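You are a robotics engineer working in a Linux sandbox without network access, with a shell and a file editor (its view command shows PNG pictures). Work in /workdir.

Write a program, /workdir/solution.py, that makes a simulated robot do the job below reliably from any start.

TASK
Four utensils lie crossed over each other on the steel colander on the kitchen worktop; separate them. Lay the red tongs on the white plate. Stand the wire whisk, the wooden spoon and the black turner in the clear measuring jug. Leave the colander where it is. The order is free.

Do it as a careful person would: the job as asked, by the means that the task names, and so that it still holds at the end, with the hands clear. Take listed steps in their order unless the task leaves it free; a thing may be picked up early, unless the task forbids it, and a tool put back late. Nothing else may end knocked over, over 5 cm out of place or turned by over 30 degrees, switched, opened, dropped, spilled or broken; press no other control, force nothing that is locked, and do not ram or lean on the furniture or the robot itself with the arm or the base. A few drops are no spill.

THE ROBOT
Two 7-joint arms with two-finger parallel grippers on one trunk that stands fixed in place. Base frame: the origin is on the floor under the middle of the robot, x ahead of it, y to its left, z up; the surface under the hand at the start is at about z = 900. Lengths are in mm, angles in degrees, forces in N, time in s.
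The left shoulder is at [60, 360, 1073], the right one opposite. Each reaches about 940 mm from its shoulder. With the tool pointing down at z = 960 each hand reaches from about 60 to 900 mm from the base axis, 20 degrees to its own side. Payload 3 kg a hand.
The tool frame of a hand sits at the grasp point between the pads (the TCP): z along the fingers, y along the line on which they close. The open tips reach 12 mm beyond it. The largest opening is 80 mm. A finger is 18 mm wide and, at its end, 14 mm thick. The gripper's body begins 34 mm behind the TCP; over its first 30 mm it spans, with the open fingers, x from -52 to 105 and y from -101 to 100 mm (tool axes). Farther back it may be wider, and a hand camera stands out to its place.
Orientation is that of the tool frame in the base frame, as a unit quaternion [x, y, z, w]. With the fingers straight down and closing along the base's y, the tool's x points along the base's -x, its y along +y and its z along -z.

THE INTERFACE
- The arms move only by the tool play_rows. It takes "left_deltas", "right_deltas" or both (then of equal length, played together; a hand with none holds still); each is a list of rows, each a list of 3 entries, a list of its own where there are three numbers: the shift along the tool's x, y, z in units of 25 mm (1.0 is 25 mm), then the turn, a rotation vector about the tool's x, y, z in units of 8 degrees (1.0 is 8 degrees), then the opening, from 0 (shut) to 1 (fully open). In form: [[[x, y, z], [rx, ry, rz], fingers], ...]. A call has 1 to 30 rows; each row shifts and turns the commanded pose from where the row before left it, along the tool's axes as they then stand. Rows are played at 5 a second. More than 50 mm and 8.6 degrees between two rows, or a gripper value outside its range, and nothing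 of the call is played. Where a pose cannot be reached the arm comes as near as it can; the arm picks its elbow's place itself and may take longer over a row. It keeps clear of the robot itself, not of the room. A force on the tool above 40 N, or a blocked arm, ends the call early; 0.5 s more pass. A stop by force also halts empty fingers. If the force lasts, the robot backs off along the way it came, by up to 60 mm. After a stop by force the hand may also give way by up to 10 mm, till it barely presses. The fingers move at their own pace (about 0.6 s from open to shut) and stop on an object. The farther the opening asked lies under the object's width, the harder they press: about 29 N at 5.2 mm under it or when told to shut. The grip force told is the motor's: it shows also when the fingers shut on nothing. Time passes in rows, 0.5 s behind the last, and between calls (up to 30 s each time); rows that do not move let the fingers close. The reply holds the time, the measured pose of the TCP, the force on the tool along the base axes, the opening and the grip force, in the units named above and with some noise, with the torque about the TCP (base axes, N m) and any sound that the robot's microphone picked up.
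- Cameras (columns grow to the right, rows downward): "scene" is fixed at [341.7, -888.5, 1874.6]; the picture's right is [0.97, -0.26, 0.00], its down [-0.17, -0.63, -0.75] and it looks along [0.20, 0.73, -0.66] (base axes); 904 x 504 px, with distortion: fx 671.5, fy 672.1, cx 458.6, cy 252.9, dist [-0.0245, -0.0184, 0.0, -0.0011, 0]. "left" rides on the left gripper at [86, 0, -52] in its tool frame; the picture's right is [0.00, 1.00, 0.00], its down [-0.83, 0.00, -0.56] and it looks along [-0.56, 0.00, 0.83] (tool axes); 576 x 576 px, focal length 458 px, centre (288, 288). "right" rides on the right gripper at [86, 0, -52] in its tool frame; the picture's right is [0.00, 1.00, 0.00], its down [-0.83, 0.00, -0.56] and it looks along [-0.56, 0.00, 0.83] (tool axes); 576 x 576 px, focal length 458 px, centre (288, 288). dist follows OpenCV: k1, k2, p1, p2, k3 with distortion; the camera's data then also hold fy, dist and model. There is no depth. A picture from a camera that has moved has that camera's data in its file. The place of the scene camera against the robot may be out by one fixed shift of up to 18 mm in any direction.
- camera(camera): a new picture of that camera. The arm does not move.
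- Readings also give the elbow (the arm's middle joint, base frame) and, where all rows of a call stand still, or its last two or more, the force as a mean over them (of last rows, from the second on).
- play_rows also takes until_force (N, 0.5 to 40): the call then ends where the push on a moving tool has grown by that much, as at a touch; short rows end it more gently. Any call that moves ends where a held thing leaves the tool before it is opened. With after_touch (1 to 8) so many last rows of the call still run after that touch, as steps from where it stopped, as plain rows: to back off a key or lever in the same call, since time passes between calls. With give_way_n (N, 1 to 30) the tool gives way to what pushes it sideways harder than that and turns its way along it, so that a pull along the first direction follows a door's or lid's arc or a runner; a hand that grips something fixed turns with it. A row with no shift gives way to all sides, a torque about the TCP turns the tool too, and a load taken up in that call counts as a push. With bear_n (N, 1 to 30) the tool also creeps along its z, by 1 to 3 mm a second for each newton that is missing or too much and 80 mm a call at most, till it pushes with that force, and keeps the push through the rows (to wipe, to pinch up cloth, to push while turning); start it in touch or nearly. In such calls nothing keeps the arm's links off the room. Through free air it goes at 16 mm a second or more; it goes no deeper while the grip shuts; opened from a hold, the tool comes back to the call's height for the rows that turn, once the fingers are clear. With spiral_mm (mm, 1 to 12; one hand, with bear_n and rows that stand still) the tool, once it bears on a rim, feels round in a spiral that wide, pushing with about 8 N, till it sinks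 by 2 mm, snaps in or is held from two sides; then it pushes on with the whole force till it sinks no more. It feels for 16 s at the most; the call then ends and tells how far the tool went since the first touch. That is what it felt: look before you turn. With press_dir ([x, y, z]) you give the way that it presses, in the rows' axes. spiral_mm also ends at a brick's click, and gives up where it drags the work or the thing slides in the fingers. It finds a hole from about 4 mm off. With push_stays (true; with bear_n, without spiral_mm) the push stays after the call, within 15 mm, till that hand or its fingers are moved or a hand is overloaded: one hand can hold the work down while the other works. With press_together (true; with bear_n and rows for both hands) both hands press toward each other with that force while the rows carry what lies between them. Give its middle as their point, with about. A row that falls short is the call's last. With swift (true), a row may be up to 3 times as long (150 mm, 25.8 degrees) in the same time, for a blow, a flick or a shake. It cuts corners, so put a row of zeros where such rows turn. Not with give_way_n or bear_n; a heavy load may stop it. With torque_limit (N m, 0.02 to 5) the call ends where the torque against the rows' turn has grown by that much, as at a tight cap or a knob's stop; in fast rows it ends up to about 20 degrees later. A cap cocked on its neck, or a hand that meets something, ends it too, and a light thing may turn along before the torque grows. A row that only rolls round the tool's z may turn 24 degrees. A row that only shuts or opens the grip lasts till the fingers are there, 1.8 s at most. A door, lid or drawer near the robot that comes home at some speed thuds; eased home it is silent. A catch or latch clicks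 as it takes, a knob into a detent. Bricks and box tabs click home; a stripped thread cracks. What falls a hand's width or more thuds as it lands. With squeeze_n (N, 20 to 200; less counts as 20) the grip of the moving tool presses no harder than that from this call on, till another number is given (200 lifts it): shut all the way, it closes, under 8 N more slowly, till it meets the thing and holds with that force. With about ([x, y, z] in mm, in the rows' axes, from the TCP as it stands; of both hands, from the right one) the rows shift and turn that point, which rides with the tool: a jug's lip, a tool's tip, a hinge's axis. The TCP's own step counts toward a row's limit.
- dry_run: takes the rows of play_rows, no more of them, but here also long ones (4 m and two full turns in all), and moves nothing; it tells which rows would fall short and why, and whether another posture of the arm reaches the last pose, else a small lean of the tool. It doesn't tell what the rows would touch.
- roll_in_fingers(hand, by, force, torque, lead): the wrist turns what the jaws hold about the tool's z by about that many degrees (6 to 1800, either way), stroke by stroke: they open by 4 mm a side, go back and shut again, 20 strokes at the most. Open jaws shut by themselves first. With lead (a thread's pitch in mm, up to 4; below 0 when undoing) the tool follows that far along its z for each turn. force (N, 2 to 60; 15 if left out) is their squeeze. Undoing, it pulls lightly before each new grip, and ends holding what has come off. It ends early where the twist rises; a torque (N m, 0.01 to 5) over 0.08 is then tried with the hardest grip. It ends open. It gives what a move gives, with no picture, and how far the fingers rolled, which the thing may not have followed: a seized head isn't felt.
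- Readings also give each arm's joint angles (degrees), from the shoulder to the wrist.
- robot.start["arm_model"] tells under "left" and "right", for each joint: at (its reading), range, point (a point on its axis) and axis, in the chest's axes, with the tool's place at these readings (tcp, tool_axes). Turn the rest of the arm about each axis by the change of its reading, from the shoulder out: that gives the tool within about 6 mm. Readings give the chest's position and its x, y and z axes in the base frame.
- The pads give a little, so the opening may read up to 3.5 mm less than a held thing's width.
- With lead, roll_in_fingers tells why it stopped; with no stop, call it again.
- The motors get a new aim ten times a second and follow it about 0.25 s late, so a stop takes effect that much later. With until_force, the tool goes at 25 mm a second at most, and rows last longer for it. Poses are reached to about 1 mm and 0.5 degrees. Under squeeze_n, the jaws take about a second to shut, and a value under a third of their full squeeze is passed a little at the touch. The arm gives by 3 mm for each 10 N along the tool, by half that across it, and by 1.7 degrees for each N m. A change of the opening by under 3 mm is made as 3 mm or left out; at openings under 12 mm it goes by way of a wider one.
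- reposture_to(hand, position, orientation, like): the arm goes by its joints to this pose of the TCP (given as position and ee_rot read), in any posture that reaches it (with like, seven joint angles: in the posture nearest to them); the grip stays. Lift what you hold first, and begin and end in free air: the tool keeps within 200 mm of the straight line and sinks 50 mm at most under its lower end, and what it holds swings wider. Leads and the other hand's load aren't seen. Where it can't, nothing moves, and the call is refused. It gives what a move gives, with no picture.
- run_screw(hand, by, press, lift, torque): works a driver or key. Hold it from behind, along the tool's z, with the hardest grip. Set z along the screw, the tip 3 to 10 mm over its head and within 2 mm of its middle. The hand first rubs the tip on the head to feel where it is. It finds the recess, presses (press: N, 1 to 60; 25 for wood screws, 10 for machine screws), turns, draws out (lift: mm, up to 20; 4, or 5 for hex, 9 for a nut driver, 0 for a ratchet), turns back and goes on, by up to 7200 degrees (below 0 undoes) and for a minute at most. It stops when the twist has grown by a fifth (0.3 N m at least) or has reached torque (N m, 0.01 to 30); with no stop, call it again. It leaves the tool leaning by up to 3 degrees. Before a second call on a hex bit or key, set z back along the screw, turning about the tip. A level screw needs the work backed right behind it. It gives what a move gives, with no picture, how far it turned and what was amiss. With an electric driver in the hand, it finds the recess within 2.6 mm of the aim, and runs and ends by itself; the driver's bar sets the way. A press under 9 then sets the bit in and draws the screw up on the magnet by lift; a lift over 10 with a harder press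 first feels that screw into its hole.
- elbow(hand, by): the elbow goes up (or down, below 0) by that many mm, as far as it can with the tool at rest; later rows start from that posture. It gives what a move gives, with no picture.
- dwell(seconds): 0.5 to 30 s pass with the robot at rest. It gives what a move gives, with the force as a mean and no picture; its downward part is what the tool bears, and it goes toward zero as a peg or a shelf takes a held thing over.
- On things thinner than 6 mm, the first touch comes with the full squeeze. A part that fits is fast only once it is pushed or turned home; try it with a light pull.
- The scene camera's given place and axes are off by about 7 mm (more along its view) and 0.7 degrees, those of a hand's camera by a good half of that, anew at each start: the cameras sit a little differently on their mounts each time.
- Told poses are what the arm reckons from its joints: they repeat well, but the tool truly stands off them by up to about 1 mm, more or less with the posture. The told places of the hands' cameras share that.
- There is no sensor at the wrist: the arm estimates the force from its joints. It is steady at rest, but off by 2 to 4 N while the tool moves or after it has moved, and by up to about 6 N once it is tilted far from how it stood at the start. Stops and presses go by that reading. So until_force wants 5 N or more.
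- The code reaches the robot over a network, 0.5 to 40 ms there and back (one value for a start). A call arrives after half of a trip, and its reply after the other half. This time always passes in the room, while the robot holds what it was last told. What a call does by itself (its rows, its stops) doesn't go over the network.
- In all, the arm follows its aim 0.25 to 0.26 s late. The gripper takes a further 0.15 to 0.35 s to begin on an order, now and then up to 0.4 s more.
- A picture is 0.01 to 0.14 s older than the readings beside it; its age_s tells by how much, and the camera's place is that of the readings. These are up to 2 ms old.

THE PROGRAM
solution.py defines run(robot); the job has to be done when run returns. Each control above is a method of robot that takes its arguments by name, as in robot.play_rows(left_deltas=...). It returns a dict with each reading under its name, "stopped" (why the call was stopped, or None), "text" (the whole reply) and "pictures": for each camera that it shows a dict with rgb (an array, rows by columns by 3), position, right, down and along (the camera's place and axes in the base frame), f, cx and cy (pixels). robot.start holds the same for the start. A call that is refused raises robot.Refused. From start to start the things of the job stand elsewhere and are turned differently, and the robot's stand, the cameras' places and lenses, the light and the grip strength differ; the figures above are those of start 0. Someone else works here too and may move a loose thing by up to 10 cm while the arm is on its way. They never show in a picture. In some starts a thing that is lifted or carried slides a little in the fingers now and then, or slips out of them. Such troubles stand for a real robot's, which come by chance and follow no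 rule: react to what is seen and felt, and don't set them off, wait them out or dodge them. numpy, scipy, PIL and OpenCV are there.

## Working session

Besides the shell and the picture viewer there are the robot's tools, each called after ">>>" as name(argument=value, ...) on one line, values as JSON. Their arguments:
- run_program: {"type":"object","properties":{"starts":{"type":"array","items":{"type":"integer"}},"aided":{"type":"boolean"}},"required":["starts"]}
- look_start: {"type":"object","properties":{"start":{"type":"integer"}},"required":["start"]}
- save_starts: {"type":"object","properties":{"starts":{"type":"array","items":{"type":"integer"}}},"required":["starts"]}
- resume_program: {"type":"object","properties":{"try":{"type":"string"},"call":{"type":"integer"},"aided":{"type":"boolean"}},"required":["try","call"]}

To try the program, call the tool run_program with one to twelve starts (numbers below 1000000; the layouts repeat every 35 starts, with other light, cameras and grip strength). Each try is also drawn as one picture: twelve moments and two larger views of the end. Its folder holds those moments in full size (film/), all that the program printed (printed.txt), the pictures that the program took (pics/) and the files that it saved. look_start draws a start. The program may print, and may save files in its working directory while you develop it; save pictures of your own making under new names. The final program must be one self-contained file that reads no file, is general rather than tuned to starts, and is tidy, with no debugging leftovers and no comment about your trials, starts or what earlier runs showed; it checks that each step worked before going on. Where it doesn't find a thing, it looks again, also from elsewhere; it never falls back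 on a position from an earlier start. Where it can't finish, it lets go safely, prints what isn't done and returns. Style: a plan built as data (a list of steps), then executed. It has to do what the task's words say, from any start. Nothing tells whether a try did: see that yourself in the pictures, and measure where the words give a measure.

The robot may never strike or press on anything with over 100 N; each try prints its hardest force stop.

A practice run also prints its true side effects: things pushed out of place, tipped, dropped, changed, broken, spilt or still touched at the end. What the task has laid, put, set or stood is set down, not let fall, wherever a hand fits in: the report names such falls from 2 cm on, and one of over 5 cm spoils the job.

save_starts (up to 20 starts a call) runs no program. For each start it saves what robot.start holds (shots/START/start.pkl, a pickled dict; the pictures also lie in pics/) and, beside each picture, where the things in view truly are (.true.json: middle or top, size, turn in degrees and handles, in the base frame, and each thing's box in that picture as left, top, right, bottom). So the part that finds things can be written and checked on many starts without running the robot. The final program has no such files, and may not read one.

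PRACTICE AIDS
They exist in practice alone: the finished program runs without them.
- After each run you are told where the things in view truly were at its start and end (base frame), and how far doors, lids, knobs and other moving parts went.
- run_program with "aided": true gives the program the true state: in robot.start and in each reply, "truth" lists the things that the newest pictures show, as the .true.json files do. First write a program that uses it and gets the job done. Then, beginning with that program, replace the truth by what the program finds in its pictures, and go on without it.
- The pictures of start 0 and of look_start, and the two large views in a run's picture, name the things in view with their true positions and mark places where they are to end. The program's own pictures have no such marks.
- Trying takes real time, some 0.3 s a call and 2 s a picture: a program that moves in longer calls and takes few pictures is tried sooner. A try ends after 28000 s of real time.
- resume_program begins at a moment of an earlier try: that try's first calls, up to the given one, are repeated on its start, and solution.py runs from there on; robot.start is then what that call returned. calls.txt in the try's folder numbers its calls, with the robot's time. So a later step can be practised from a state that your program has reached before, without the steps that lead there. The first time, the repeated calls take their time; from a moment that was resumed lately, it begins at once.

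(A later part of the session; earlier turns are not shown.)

```bash
cd /workdir && wc -l src/p*.py && cat src/p0_head.py src/p1_arm.py src/p2_things.py
```

```text
   102 src/p0_head.py
   126 src/p1_arm.py
    83 src/p2_things.py
   224 src/p3_world.py
   463 src/p4_plan.py
    71 src/p5_rig.py
   255 src/p6_views.py
   389 src/p7_eyes.py
   546 src/p8_job.py
  2259 total
"""Clear four utensils off a colander: the tongs onto the plate, the others into the measuring jug.

Lengths are in mm and angles in degrees.  Poses are 4 x 4 matrices in the robot's base frame.
"""
from collections import Counter, defaultdict
from dataclasses import dataclass, field, replace
from functools import cache
from itertools import product

import cv2
import numpy as np
from scipy.spatial.transform import Rotation

HANDS = ("left", "right")
CAMERAS = (*HANDS, "scene")
OTHER = {"left": "right", "right": "left"}
UP = np.array([0.0, 0.0, 1.0])


class Trouble(Exception):
    """A step did not work out; the message says why."""


class Change(Trouble):
    """Things are not as the plan took them to be, but they are in sight: a new plan is all that it takes."""


class Astray(Trouble):
    """An arm has come to another posture than was planned."""


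# ---------------------------------------------------------------------------------- geometry

def dot(a, b):
    return np.einsum("...i,...i->...", a, b)


def unit(v):
    return v / np.sqrt(dot(v, v) + 1e-18)[..., None]


def heading(angle):
    a = np.radians(angle)
    return np.stack([np.cos(a), np.sin(a), np.zeros_like(a)], -1)


def turn(axes, *angles):
    """Rotation matrices from Euler angles, which may be arrays."""
    angles = np.stack(np.broadcast_arrays(*angles), -1).astype(float)
    flat = Rotation.from_euler(axes, angles.reshape(-1, len(axes)), degrees=True).as_matrix()
    return flat.reshape(angles.shape[:-1] + (3, 3))


def pose(position=(0, 0, 0), rotation=np.eye(3)):
    position = np.asarray(position, float)
    out = np.zeros(np.broadcast_shapes(position.shape[:-1], rotation.shape[:-2]) + (4, 4))
    out[..., :3, :3], out[..., :3, 3], out[..., 3, 3] = rotation, position, 1
    return out


def inverse(poses):
    back = np.swapaxes(poses[..., :3, :3], -1, -2)
    return pose(-(back @ poses[..., :3, 3:])[..., 0], back)


def apply(poses, points):
    """Points (n, 3) carried by poses (..., 4, 4): (..., n, 3)."""
    return points @ np.swapaxes(poses[..., :3, :3], -1, -2) + poses[..., None, :3, 3]


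def shifted(poses, offset):
    return pose(poses[..., :3, 3] + offset, poses[..., :3, :3])


def angle_between(a, b):
    return np.degrees(np.arccos(np.clip(dot(unit(a), unit(b)), -1, 1)))


def realigned(old, new):
    """The pose old with the origin and the x axis of new, turned no more than that takes."""
    return pose(new[:3, 3], Rotation.align_vectors([new[:3, 0]], [old[:3, 0]])[0].as_matrix() @ old[:3, :3])


def on_axis(at, *distances):
    """Points along the x axis of a pose."""
    return at[:3, 3] + np.outer(distances, at[:3, 0])


def grid(*axes):
    """All combinations of the values along the axes, one flat array for each axis."""
    return [a.ravel() for a in np.meshgrid(*axes, indexing="ij")]


def in_batches(function, rows, size):
    """function(rows), worked out for so many rows at a time to spare memory."""
    return np.concatenate([function(rows[first:first + size]) for first in range(0, max(len(rows), 1), size)])


def beads(start, end, radius, count):
    """A row of balls (x, y, z, radius)."""
    return [(*p, radius) for p in np.linspace(start, end, count)]


# ---------------------------------------------------------------------------------- the arms

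UPPER_ARM, FOREARM, ELBOW_OFFSET, WRIST_OFFSET, TOOL_LENGTH = 316.0, 384.0, 82.5, 88.0, 207.0
LINKS = [(0, 0, 0), (0, 0, -1), (0, UPPER_ARM, 1), (ELBOW_OFFSET, 0, 1),      # offset, length, sine of the twist
         (-ELBOW_OFFSET, FOREARM, -1), (0, 0, 1), (WRIST_OFFSET, 0, 1)]
FLANGE = pose((0, 0, TOOL_LENGTH), turn("z", 180))
JOINT_SENSE = {"left": np.array([-1, 1, -1, -1, -1, -1, -1]), "right": np.array([1, 1, 1, -1, 1, -1, 1])}
JOINT_ZERO = np.array([0, 0, 0, 0, 0, 180, 0])

# Balls that cover each link of the right arm, in that link's frame.  The left arm is its mirror image.
LINK_BALLS = [
    beads((0, 0, -290), (0, 0, -120), 75, 3) + [(0, -70, 0, 62)],
    [(0, 0, 0, 66), (0, 0, 70, 62), (0, -110, 0, 62), (0, -180, 0, 62)],
    [(0, 0, -80, 62), (40, 25, -35, 60), (82, 55, 0, 58)],
    [(0, 0, 0, 60), (0, 0, 55, 58), (-45, 45, 25, 60), (-82, 95, 0, 62)],
    [(0, 0, -230, 62), (0, 25, -185, 58), (0, 60, -145, 42), (0, 82, -105, 36), (0, 88, -60, 38),
     (0, 78, 0, 54), (0, 35, 0, 54)],
    [(0, 0, 5, 54), (45, 5, 0, 54), (88, 38, 0, 52), (88, -15, 0, 52)],
    [(0, 0, 80, 50)] + beads((0, -55, 82), (0, 55, 82), 34, 2),
]
# The gripper's body, the block on its back and the camera on its stalk, in the tool frame.
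HAND_BALLS = np.array(
    beads((0, -86, -52), (0, 86, -52), 20, 11) + beads((0, -76, -80), (0, 76, -80), 33, 6)
    + beads((-40, 0, -66), (-40, 0, -92), 20, 2) + [(90, 0, -56, 25)] + beads((68, 0, -70), (42, 0, -88), 13, 3))


def finger_balls(opening):
    side = [(x, y, 9, 3) for x in (-6.5, 6.5) for y in (2.5, 11.5)]
    side += [(x, y, z, r) for x in (-3, 3) for y, z, r in ((7, 4, 8), (8, -6, 9), (12, -18, 11), (15, -29, 12))]
    return np.array([(x, s * (opening / 2 + y), z, r) for s in (-1, 1) for x, y, z, r in side])


class Arm:
    """Kinematics of one arm.  Joint angles are as the robot reads them, and may come in batches."""

    def __init__(self, hand, start):
        model = start["arm_model"][hand]
        self.hand = hand
        self.sense = JOINT_SENSE[hand]
        self.shoulder = np.add(start["chest position"], model["point"][0])
        self.low, self.high = np.array(model["range"], float).T
        side = -1 if hand == "left" else 1
        self.centres = [np.array(link)[:, :3] * ((1, 1, side) if i % 2 else (1, side, 1))
                        for i, link in enumerate(LINK_BALLS)]

    def frames(self, joints):
        """The frames of the seven links and of the tool."""
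        q = np.radians(np.asarray(joints, float) * self.sense + JOINT_ZERO)
        cos, sin = np.cos(q), np.sin(q)
        out = np.empty(q.shape[:-1] + (8, 4, 4))
        last = pose(self.shoulder)
        for i, (offset, length, twist) in enumerate(LINKS):
            step = np.zeros(q.shape[:-1] + (4, 4))
            across, along = (2, 1) if twist else (1, 2)
            step[..., 0, 0], step[..., 0, 1], step[..., 0, 3], step[..., 3, 3] = cos[..., i], -sin[..., i], offset, 1
            step[..., across, 0], step[..., across, 1] = (twist or 1) * sin[..., i], (twist or 1) * cos[..., i]
            step[..., along, 2], step[..., along, 3] = -twist or 1, (-twist or 1) * length
            last = out[..., i, :, :] = last @ step
        out[..., 7, :, :] = last @ FLANGE
        return out

    def tool(self, joints):
        return self.frames(joints)[..., 7, :, :]

    def balls(self, joints):
        """The centres of the links' balls, and the tool's pose."""
        frames = self.frames(joints)
        parts = [apply(frames[..., i, :, :], centres) for i, centres in enumerate(self.centres)]
        return np.concatenate(parts, -2), frames[..., 7, :, :]

    def slack(self, joints):
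        """How far the nearest joint is from its stop."""
        return np.minimum(joints - self.low, self.high - joints).min(-1)

    def postures(self, tools, step=6.0, slack=7.0):
        """Postures that reach the tool poses, swept over the last joint: (index of the pose, joints)."""
        index, last = grid(np.arange(len(tools)), np.arange(self.low[6] + slack, self.high[6] - slack, step))
        flange = (tools @ inverse(FLANGE))[index]
        q7 = np.radians(last * self.sense[6])[:, None]
        x6, y6 = np.cos(q7) * flange[:, :3, 0] - np.sin(q7) * flange[:, :3, 1], -flange[:, :3, 2]
        reach = flange[:, :3, 3] - WRIST_OFFSET * x6 - self.shoulder
        l1, l2 = np.hypot(UPPER_ARM, ELBOW_OFFSET), np.hypot(FOREARM, ELBOW_OFFSET)
        stretched = np.arctan2(ELBOW_OFFSET, UPPER_ARM) + np.arctan2(ELBOW_OFFSET, FOREARM)
        found = []
        with np.errstate(invalid="ignore"):
            q4 = -stretched - np.arccos((dot(reach, reach) - l1 ** 2 - l2 ** 2) / (2 * l1 * l2))
            s4, c4 = np.sin(q4)[:, None], np.cos(q4)[:, None]
            side = UPPER_ARM * s4 + ELBOW_OFFSET * (c4 - 1)
            ahead = UPPER_ARM * c4 - ELBOW_OFFSET * s4 + FOREARM
            rx, ry = dot(reach, x6), dot(reach, y6)
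            for wrist in (1, -1):
                q6 = np.arctan2(rx, ry) + wrist * np.arccos(ahead[:, 0] / np.hypot(rx, ry))
                s6, c6 = np.sin(q6)[:, None], np.cos(q6)[:, None]
                y4, x5 = s6 * x6 + c6 * y6, c6 * x6 - s6 * y6
                x4 = (reach - ahead * y4) / side
                z4 = np.cross(x4, y4)
                q5 = np.arctan2(-dot(x5, z4), dot(x5, x4))
                x3, z3 = c4 * x4 - s4 * y4, s4 * x4 + c4 * y4
                for k in (1, -1):
                    q = np.stack([np.arctan2(k * z3[:, 1], k * z3[:, 0]), k * np.arccos(z3[:, 2]),
                                  np.arctan2(-k * z4[:, 2], -k * x3[:, 2]), q4, q5, q6, q7[:, 0]], -1)
                    q = ((np.degrees(q) - JOINT_ZERO) * self.sense - self.low) % 360 + self.low
                    good = (self.slack(q) >= slack) & (q[:, 3] > np.degrees(stretched) + slack)
                    found.append((index[good], q[good]))
        return np.concatenate([f[0] for f in found]), np.concatenate([f[1] for f in found])

    def follow(self, joints, tools):
        """The posture that the least joint motion gives for nearby tool poses, and whether it gets there."""
        q = np.array(joints, float)
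        for _ in range(10):
            frames = self.frames(q)
            tool = frames[..., 7, :, :]
            twist = np.cross(tool[..., :3, :3], tools[..., :3, :3], axis=-2).sum(-1) / 2
            error = np.concatenate([(tools[..., :3, 3] - tool[..., :3, 3]) / 300, twist], -1)
            if np.abs(error).max(initial=0) < 3e-4:
                break
            axes = frames[..., :7, :3, 2] * self.sense[:, None]
            lever = (tool[..., None, :3, 3] - frames[..., :7, :3, 3]) / 300
            jac = np.concatenate([np.cross(axes, lever), axes], -1)
            gram = np.swapaxes(jac, -1, -2) @ jac + 1e-3 * np.eye(6)
            change = np.degrees(jac @ np.linalg.solve(gram, error[..., None]))[..., 0]
            change /= np.maximum(np.abs(change).max(-1, keepdims=True) / 12, 1)
            q = np.clip(q + change, self.low + 1, self.high - 1)
        return q, np.abs(error).max(-1) < 4e-3


# ---------------------------------------------------------------------------------- the things

TOP = 900.0                                     # height of the worktop
WORKTOP = (-588.0, -603.0)                      # its front edge (x) and its edge at the hob (y)
# Kitchen frame: origin under the corner of the back wall and the side panel, x into the wall, y into the panel.
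FURNITURE = np.array([
    [(-610, -3000, 0), (500, 0, TOP)], [(-650, -3000, 0), (500, 0, 885)],         # worktop and hob, knobs below
    [(-4, -3000, 0), (500, 1500, 3000)], [(-3000, -3000, 0), (500, -1500, 3000)],  # walls
    [(-604, -2, 0), (500, 1500, 3000)], [(-658, 18, 0), (500, 1500, 3000)],       # side panel, fridge
    [(-700, 52, 0), (-600, 98, 1300)],                                            # fridge handles
    [(-334, -3000, 1387), (500, 0, 3000)], [(-380, -3000, 1425), (500, 0, 3000)],  # cupboard and hood, microwave
    [(-450, -3000, 1650), (500, -560, 3000)], [(-3000, -3000, 0), (500, 1500, 760)]], float)
UNSEEN_THINGS = np.array([(-640, -1100, 0), (0, 0, 1100)], float)                 # shunned till they are found
TRUNK = np.array(beads((-20, 0, 1100), (-20, 0, 1600), 110, 6))                   # the robot's own, in the base frame

RIM_RADIUS = 118.0                              # the colander; its ears lie along its own x
COLANDER_WALL = np.array([(0, 922), (48, 922), (82, 946), (103, 980), (111, 1022), (RIM_RADIUS - 2, 1023)], float)
COLANDER_EARS = np.array([b for s in (-1, 1) for b in beads((145 * s, -26, 1021), (145 * s, 26, 1021), 5, 7)
                          + beads((120 * s, -30, 1021), (140 * s, -30, 1021), 5, 3)
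                          + beads((120 * s, 30, 1021), (140 * s, 30, 1021), 5, 3)])
COLANDER_BULK = np.array([(*60 * heading(way)[:2], 975, 44) for way in np.arange(0.0, 360, 45)])
UNSEEN_PILE = np.array([(*r * heading(way)[:2], 1050, 45) for r in (50, 115, 180) for way in np.arange(0.0, 360, 20)])
JUG_FOOT, JUG_MOUTH, JUG_FLOOR, JUG_RIM = 49.5, 59.5, 905.0, 1045.0       # its handle lies along its own x
JUG_WALL = np.array([(0, JUG_FLOOR - 2), (JUG_FOOT - 1, JUG_FLOOR - 2), (JUG_MOUTH - 1, JUG_RIM - 2)])
JUG_HANDLE = np.array(beads((68, 0, 1032), (94, 0, 1028), 11, 3) + beads((96, 0, 1010), (96, 0, 935), 11, 5)
                      + [(-64, 0, 1038, 8)])
PLATE_RADIUS, PLATE_RIM = 115.0, 924.0
PLATE_WALL = np.array([(0, 906), (70, 906), (PLATE_RADIUS - 2, PLATE_RIM - 2)])
VESSELS = {"colander": (COLANDER_WALL, COLANDER_EARS), "jug": (JUG_WALL, JUG_HANDLE), "plate": (PLATE_WALL, None)}


@dataclass
class Utensil:
    """In a utensil's frame x runs from the handle's end to the head, and z is up when it lies flat."""
    length: float
    balance: float          # where its weight acts
    slope: float            # by how much the head stands up on a flat top
    is_round: bool          # whether the fingers may come from any side
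    balls: np.ndarray
    grips: list             # places for the fingers: (x, z, width)
    faces: tuple = (0,)     # the turns about x in which it can lie, as far as they differ


def tongs_balls(spread):
    arms = [b for s in (-1, 1) for z in (-5, 5)
            for b in beads((40, 6 * s, z), (226, s * (4 + 0.77 * spread), z), 6, 14)]
    heads = [b for s in (-1, 1) for z in (-7, 7)
             for b in beads((238, s * (4 + 0.82 * spread), z), (278, s * (4 + spread), z), 8, 4)]
    return np.array([(8, 0, 0, 9), (25, 0, -7, 10), (25, 0, 7, 10)] + arms + heads)


UTENSILS = {
    "tongs": Utensil(287, 130, 0, False, tongs_balls(28), [(x, 0, 10 + 0.21 * x) for x in range(55, 216, 10)]),
    "whisk": Utensil(
        293, 130, 4.7, True,
        np.array([(4, 0, 0, 5)] + beads((17, 0, 0), (112, 0, 0), 10.5, 9)
                 + [(x, 0, 0, r) for x, r in ((126, 9), (140, 11), (155, 14), (172, 18), (190, 22), (212, 26),
                                              (235, 29), (252, 29), (272, 21))]),
        [(x, 0, 20) for x in range(28, 109, 10)]
        + [(x, 0, w) for x, w in ((140, 20), (152, 24), (164, 30), (175, 37), (190, 44), (202, 48), (215, 52),
                                  (230, 56), (240, 58), (250, 58))]),
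    "spoon": Utensil(
        299, 165, 0.5, True,
        np.array(beads((6, 0, 0), (214, 0, 0), 6.5, 22)
                 + [(x, y * w, 2, 8) for x, w in ((228, 8), (243, 14), (258, 16), (274, 14), (289, 5))
                    for y in (-1, 0, 1)]),
        [(x, 0, 12) for x in range(21, 205, 10)] + [(258, 1, 48)]),
    "turner": Utensil(
        327, 150, 1.0, False,
        np.array([b for y in (-4, 4) for b in beads((9, y, 0), (117, y, 2), 7.5, 10)]
                 + beads((128, 0, 4), (190, 0, 6), 5, 8) + beads((199, 0, 5), (226, 0, -2), 5, 4)
                 + [(x, y * w, -5, 6) for x, w in ((238, 20), (252, 32), (270, 32), (288, 32), (305, 32), (321, 30))
                    for y in (-1, -0.5, 0, 0.5, 1)]),
        [(x, 1, 21) for x in range(22, 115, 10)] + [(x, 5, 9.5) for x in range(141, 202, 10)], (0, 180)),
}


@dataclass
class Layout:
    """Where things are known to be."""
    kitchen: np.ndarray = None
    things: dict = field(default_factory=dict)
```

```bash
cd /workdir && cat src/p3_world.py
```

```text
# ---------------------------------------------------------------------------------- clearances

FAR = 60.0                                      # gaps are not measured beyond this
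LINK_RADII = np.array([b[3] for link in LINK_BALLS for b in link], float)
LINK_OF_BALL = np.array([i for i, link in enumerate(LINK_BALLS) for _ in link])
LINK_SPARE = 6.0                                # the links keep this much more room than the hand


def ball_gap(points, balls):
    """Distance of points (..., 3) from a set of balls."""
    def exact(some):
        square = dot(some, some)[:, None] - 2 * some @ own.T + dot(own, own)
        return (np.sqrt(np.maximum(square, 0)) - balls[:, 3]).min(1)

    centre = balls[:, :3].mean(0)
    flat, own = points.reshape(-1, 3) - centre, balls[:, :3] - centre
    gap = np.linalg.norm(flat, axis=1) - (np.linalg.norm(own, axis=1) + balls[:, 3]).max()
    near = gap < FAR + 70
    gap[near] = in_batches(exact, flat[near], 1000)
    return gap.reshape(points.shape[:-1])


def vessel_gap(points, centre, wall):
    """Distance of points from a thin round vessel whose wall is given as (radius, height) corners."""
    r, z = np.hypot(points[..., 0] - centre[0], points[..., 1] - centre[1]), points[..., 2]
    gap = np.maximum(r - wall[:, 0].max(), z - wall[:, 1].max())
    near = gap < FAR + 70
    spot = np.stack([r[near], z[near]], -1)[:, None] - wall[:-1]
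    run = np.diff(wall, axis=0)
    share = np.clip(dot(spot, run) / dot(run, run), 0, 1)
    gap[near] = np.linalg.norm(spot - share[..., None] * run, axis=-1).min(1)
    return gap - 2


def free_sight(kitchen, eyes, sights):
    """At what multiple of each sight (..., 3) from its eye the furniture begins."""
    local = inverse(kitchen)
    eyes, sights = eyes @ local[:3, :3].T + local[:3, 3], sights @ local[:3, :3].T + 1e-9
    sides = (FURNITURE + [[15], [-15]] - eyes[..., None, None, :]) / sights[..., None, None, :]
    near, far = sides.min(-2).max(-1), sides.max(-2).min(-1)
    return np.where((near > 0) & (near < far), near, 9999).min(-1)


def placed(balls, at):
    return np.column_stack([apply(at, balls[:, :3]), balls[:, 3]])


@dataclass
class Obstacles:
    """What a moving arm and its load must keep clear of."""
    kitchen: np.ndarray
    vessels: list = field(default_factory=list)      # (centre, wall)
    clusters: list = field(default_factory=list)     # arrays of balls
    boxes: tuple = tuple(FURNITURE)

    def gap(self, points, radii):
        """The least gap of each set of balls (..., n, 3)."""
        local = ((points - self.kitchen[:3, 3]) @ self.kitchen[:3, :3]).astype(np.float32)
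        x, y, z = (np.ascontiguousarray(local[..., i]) for i in range(3))
        gap = np.full(points.shape[:-1], np.inf, np.float32)
        for low, high in np.array(self.boxes, np.float32):
            out = [np.maximum(np.maximum(a - v, v - b), 0) for v, a, b in zip((x, y, z), low, high)]
            np.minimum(gap, out[0] ** 2 + out[1] ** 2 + out[2] ** 2, out=gap)
        gap = np.sqrt(gap)
        for centre, wall in self.vessels:
            gap = np.minimum(gap, vessel_gap(points, centre, wall))
        for balls in self.clusters:
            gap = np.minimum(gap, ball_gap(points, balls))
        return np.minimum((gap - radii).min(-1), FAR)

    def gap_at(self, poses, balls):
        gap = in_batches(lambda some: self.gap(apply(some, balls[:, :3]), balls[:, 3]), poses.reshape(-1, 4, 4), 400)
        return gap.reshape(poses.shape[:-2])


def surroundings(layout, without=(), extra=()):
    """The obstacles of a layout, leaving out the things named."""
    obstacles = Obstacles(layout.kitchen, [], [TRUNK, *extra])
    for name, (wall, handles) in VESSELS.items():
        at = layout.things.get(name)
        if at is None:
            obstacles.boxes += (UNSEEN_THINGS,)
            continue
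        if name not in without:
            obstacles.vessels.append((at[:2, 3], wall))
        if handles is not None:
            obstacles.clusters.append(placed(handles, at))
    if "colander" in layout.things and not without and layout.things.keys().isdisjoint(UTENSILS):
        obstacles.clusters.append(placed(UNSEEN_PILE, layout.things["colander"]))
    obstacles.clusters += [placed(UTENSILS[name].balls, at) for name, at in layout.things.items()
                           if name in UTENSILS and name not in without]
    return obstacles


def hand_balls(opening):
    return np.concatenate([HAND_BALLS, finger_balls(opening)])


def elbow_room(arm, links):
    """As a gap, how far the elbow is from lying on its side below the wrist: the robot won't go to such postures."""
    elbow, wrist = (links[:, np.argmax(LINK_OF_BALL == link)] - arm.shoulder for link in (3, 5))
    across = unit(np.cross(wrist, UP))
    roll = np.degrees(np.arctan2(np.abs(dot(elbow, across)), dot(elbow, np.cross(across, unit(wrist)))))
    return np.maximum(3 * (73 - roll), 0.75 * (104 - (wrist - elbow)[:, 2]))


def link_gap(arm, joints, obstacles, carried):
    """The least gap of the links from the obstacles and from the carried balls (tool frame)."""
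    def least(some):
        links, tools = arm.balls(some)
        moving, far_back = LINK_OF_BALL >= 2, LINK_OF_BALL <= 4
        seen_from_tool = (links[:, far_back] - tools[:, None, :3, 3]) @ tools[:, :3, :3]
        return np.min([obstacles.gap(links[:, moving], LINK_RADII[moving] + LINK_SPARE), elbow_room(arm, links),
                       (ball_gap(seen_from_tool, carried) - LINK_RADII[far_back]).min(-1)], 0)
    return in_batches(least, np.reshape(joints, (-1, 7)), 1000).reshape(np.shape(joints)[:-1])


def full_gap(arm, joints, obstacles, carried):
    return np.minimum(link_gap(arm, joints, obstacles, carried), obstacles.gap_at(arm.tool(joints), carried))


# ---------------------------------------------------------------------------------- paths

JOINT_WEIGHT = np.array([1.0, 1.0, 0.8, 0.8, 0.5, 0.5, 0.35])
PATH_MARGIN = 22.0
SWAY, DROOP = 0.2, 0.25     # by how much a held utensil may swing and sink, for each mm from the fingers


def joint_distance(a, b):
    return np.linalg.norm((a - b) * JOINT_WEIGHT, axis=-1)


def joint_line(a, b):
    return np.linspace(a, b, int(joint_distance(a, b) / 0.7) + 2)


def find_path(arm, start, goal, free, rng, rounds):
    """Corners of a joint path on which free(joints) holds: two trees grown together, then cut short."""
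    def reach(a, b):
        line = joint_line(a, b)[1:]
        good = free(line)
        return (b, True) if good.all() else (line[max(good.argmin() - 2, 0)] if good[:3].all() else None, False)

    def grow(tree, target, longest):
        near = int(joint_distance(np.array([node for node, _ in tree]), target).argmin())
        share = min(1.0, longest / max(joint_distance(tree[near][0], target), 1e-6))
        node, whole = reach(tree[near][0], tree[near][0] + share * (target - tree[near][0]))
        if node is not None:
            tree.append((node, near))
        return node, whole and share == 1

    def branch(tree):
        nodes, i = [], len(tree) - 1
        while i >= 0:
            nodes.append(tree[i][0])
            i = tree[i][1]
        return nodes

    if reach(start, goal)[1]:
        return [start, goal]
    trees = [(start, -1)], [(goal, -1)]
    for k in range(rounds):
        spread = rng.uniform(4, 15 + 50 * k / rounds) / JOINT_WEIGHT
        targets = np.clip(start + rng.random((40, 1)) * (goal - start) + rng.normal(size=(40, 7)) * spread,
                          arm.low + 6, arm.high - 6)
        node, _ = grow(trees[k % 2], targets[free(targets).argmax()], 30)
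        if node is not None and grow(trees[1 - k % 2], node, np.inf)[1]:
            break
    else:
        return None
    path = branch(trees[0])[::-1] + branch(trees[1])[1:]
    for _ in range(60):
        if len(path) < 3:
            break
        i, j = np.sort(rng.choice(len(path) - 1, 2, replace=False))
        a, b = (path[n] + rng.random() * (path[n + 1] - path[n]) for n in (i, j))
        if reach(a, b)[1]:
            path[i + 1:j + 1] = [a, b]
    corners = [path[0]]
    while len(path) > 1:
        path = path[next((j for j in range(len(path) - 1, 1, -1) if reach(path[0], path[j])[1]), 1):]
        corners.append(path[0])
    return corners


def hanging(tools, name, in_hand):
    """The poses of a held utensil that has swung down between the pads."""
    (x, _, z), (down_x, _, down_z) = on_axis(in_hand, UTENSILS[name].balance)[0], -tools[:, 2, :3].T
    swing = np.degrees(np.arctan2(z * down_x - x * down_z, z * down_z + x * down_x))
    return tools @ pose(rotation=turn("y", swing * np.hypot(down_x, down_z))) @ in_hand


def load_room(tools, obstacles, name, in_hand, is_loose):
    """The gap that a held utensil keeps even if it turns in the fingers, and how well it is over the worktop.

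    For one that is loose in them, also the gap that it keeps if it swings right down.
    """
    balls = placed(UTENSILS[name].balls, in_hand)
    points = apply(tools, balls[:, :3])
    points[..., 2] -= DROOP * np.linalg.norm((points - tools[:, None, :3, 3])[..., :2], axis=-1)
    swayed = balls[:, 3] + SWAY * np.maximum(np.linalg.norm(balls[:, :3], axis=1) - 110, 0)
    weight = apply(inverse(obstacles.kitchen) @ tools, on_axis(in_hand, UTENSILS[name].balance))[:, 0]
    room = [obstacles.gap(points, swayed) + PATH_MARGIN / 2, (weight[:, 0] - WORKTOP[0]) / 2]
    return room + [obstacles.gap_at(hanging(tools, name, in_hand), UTENSILS[name].balls)] if is_loose else room


def safe_path(arm, start, goal, obstacles, carried, rng, held=None):
    """A joint path that keeps clear wherever its ends allow.  held: a utensil's name, pose in hand, looseness."""
    def room(joints):
        more = load_room(arm.tool(joints), obstacles, *held) if held else []
        return np.column_stack([full_gap(arm, joints, obstacles, carried), *more])

    ends = np.array([start, goal])
    at_ends = room(ends) - 1.5
    for growth, rounds in (((2, 2, 2, 2), 150), ((2, 0.3, 0.7, 1), 200), ((2, 0.3, 0.7, -9), 200),
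                           ((0.7, 0, 0, -9), 300), ((0, -9, 0, -9), 500)):
        def free(joints):
            wanted = at_ends + joint_distance(joints[:, None], ends)[..., None] * growth[:at_ends.shape[1]]
            return (room(joints) > np.minimum(wanted.min(1), PATH_MARGIN)).all(1)
        path = find_path(arm, start, goal, free, rng, rounds)
        if path:
            return path
    return None
```

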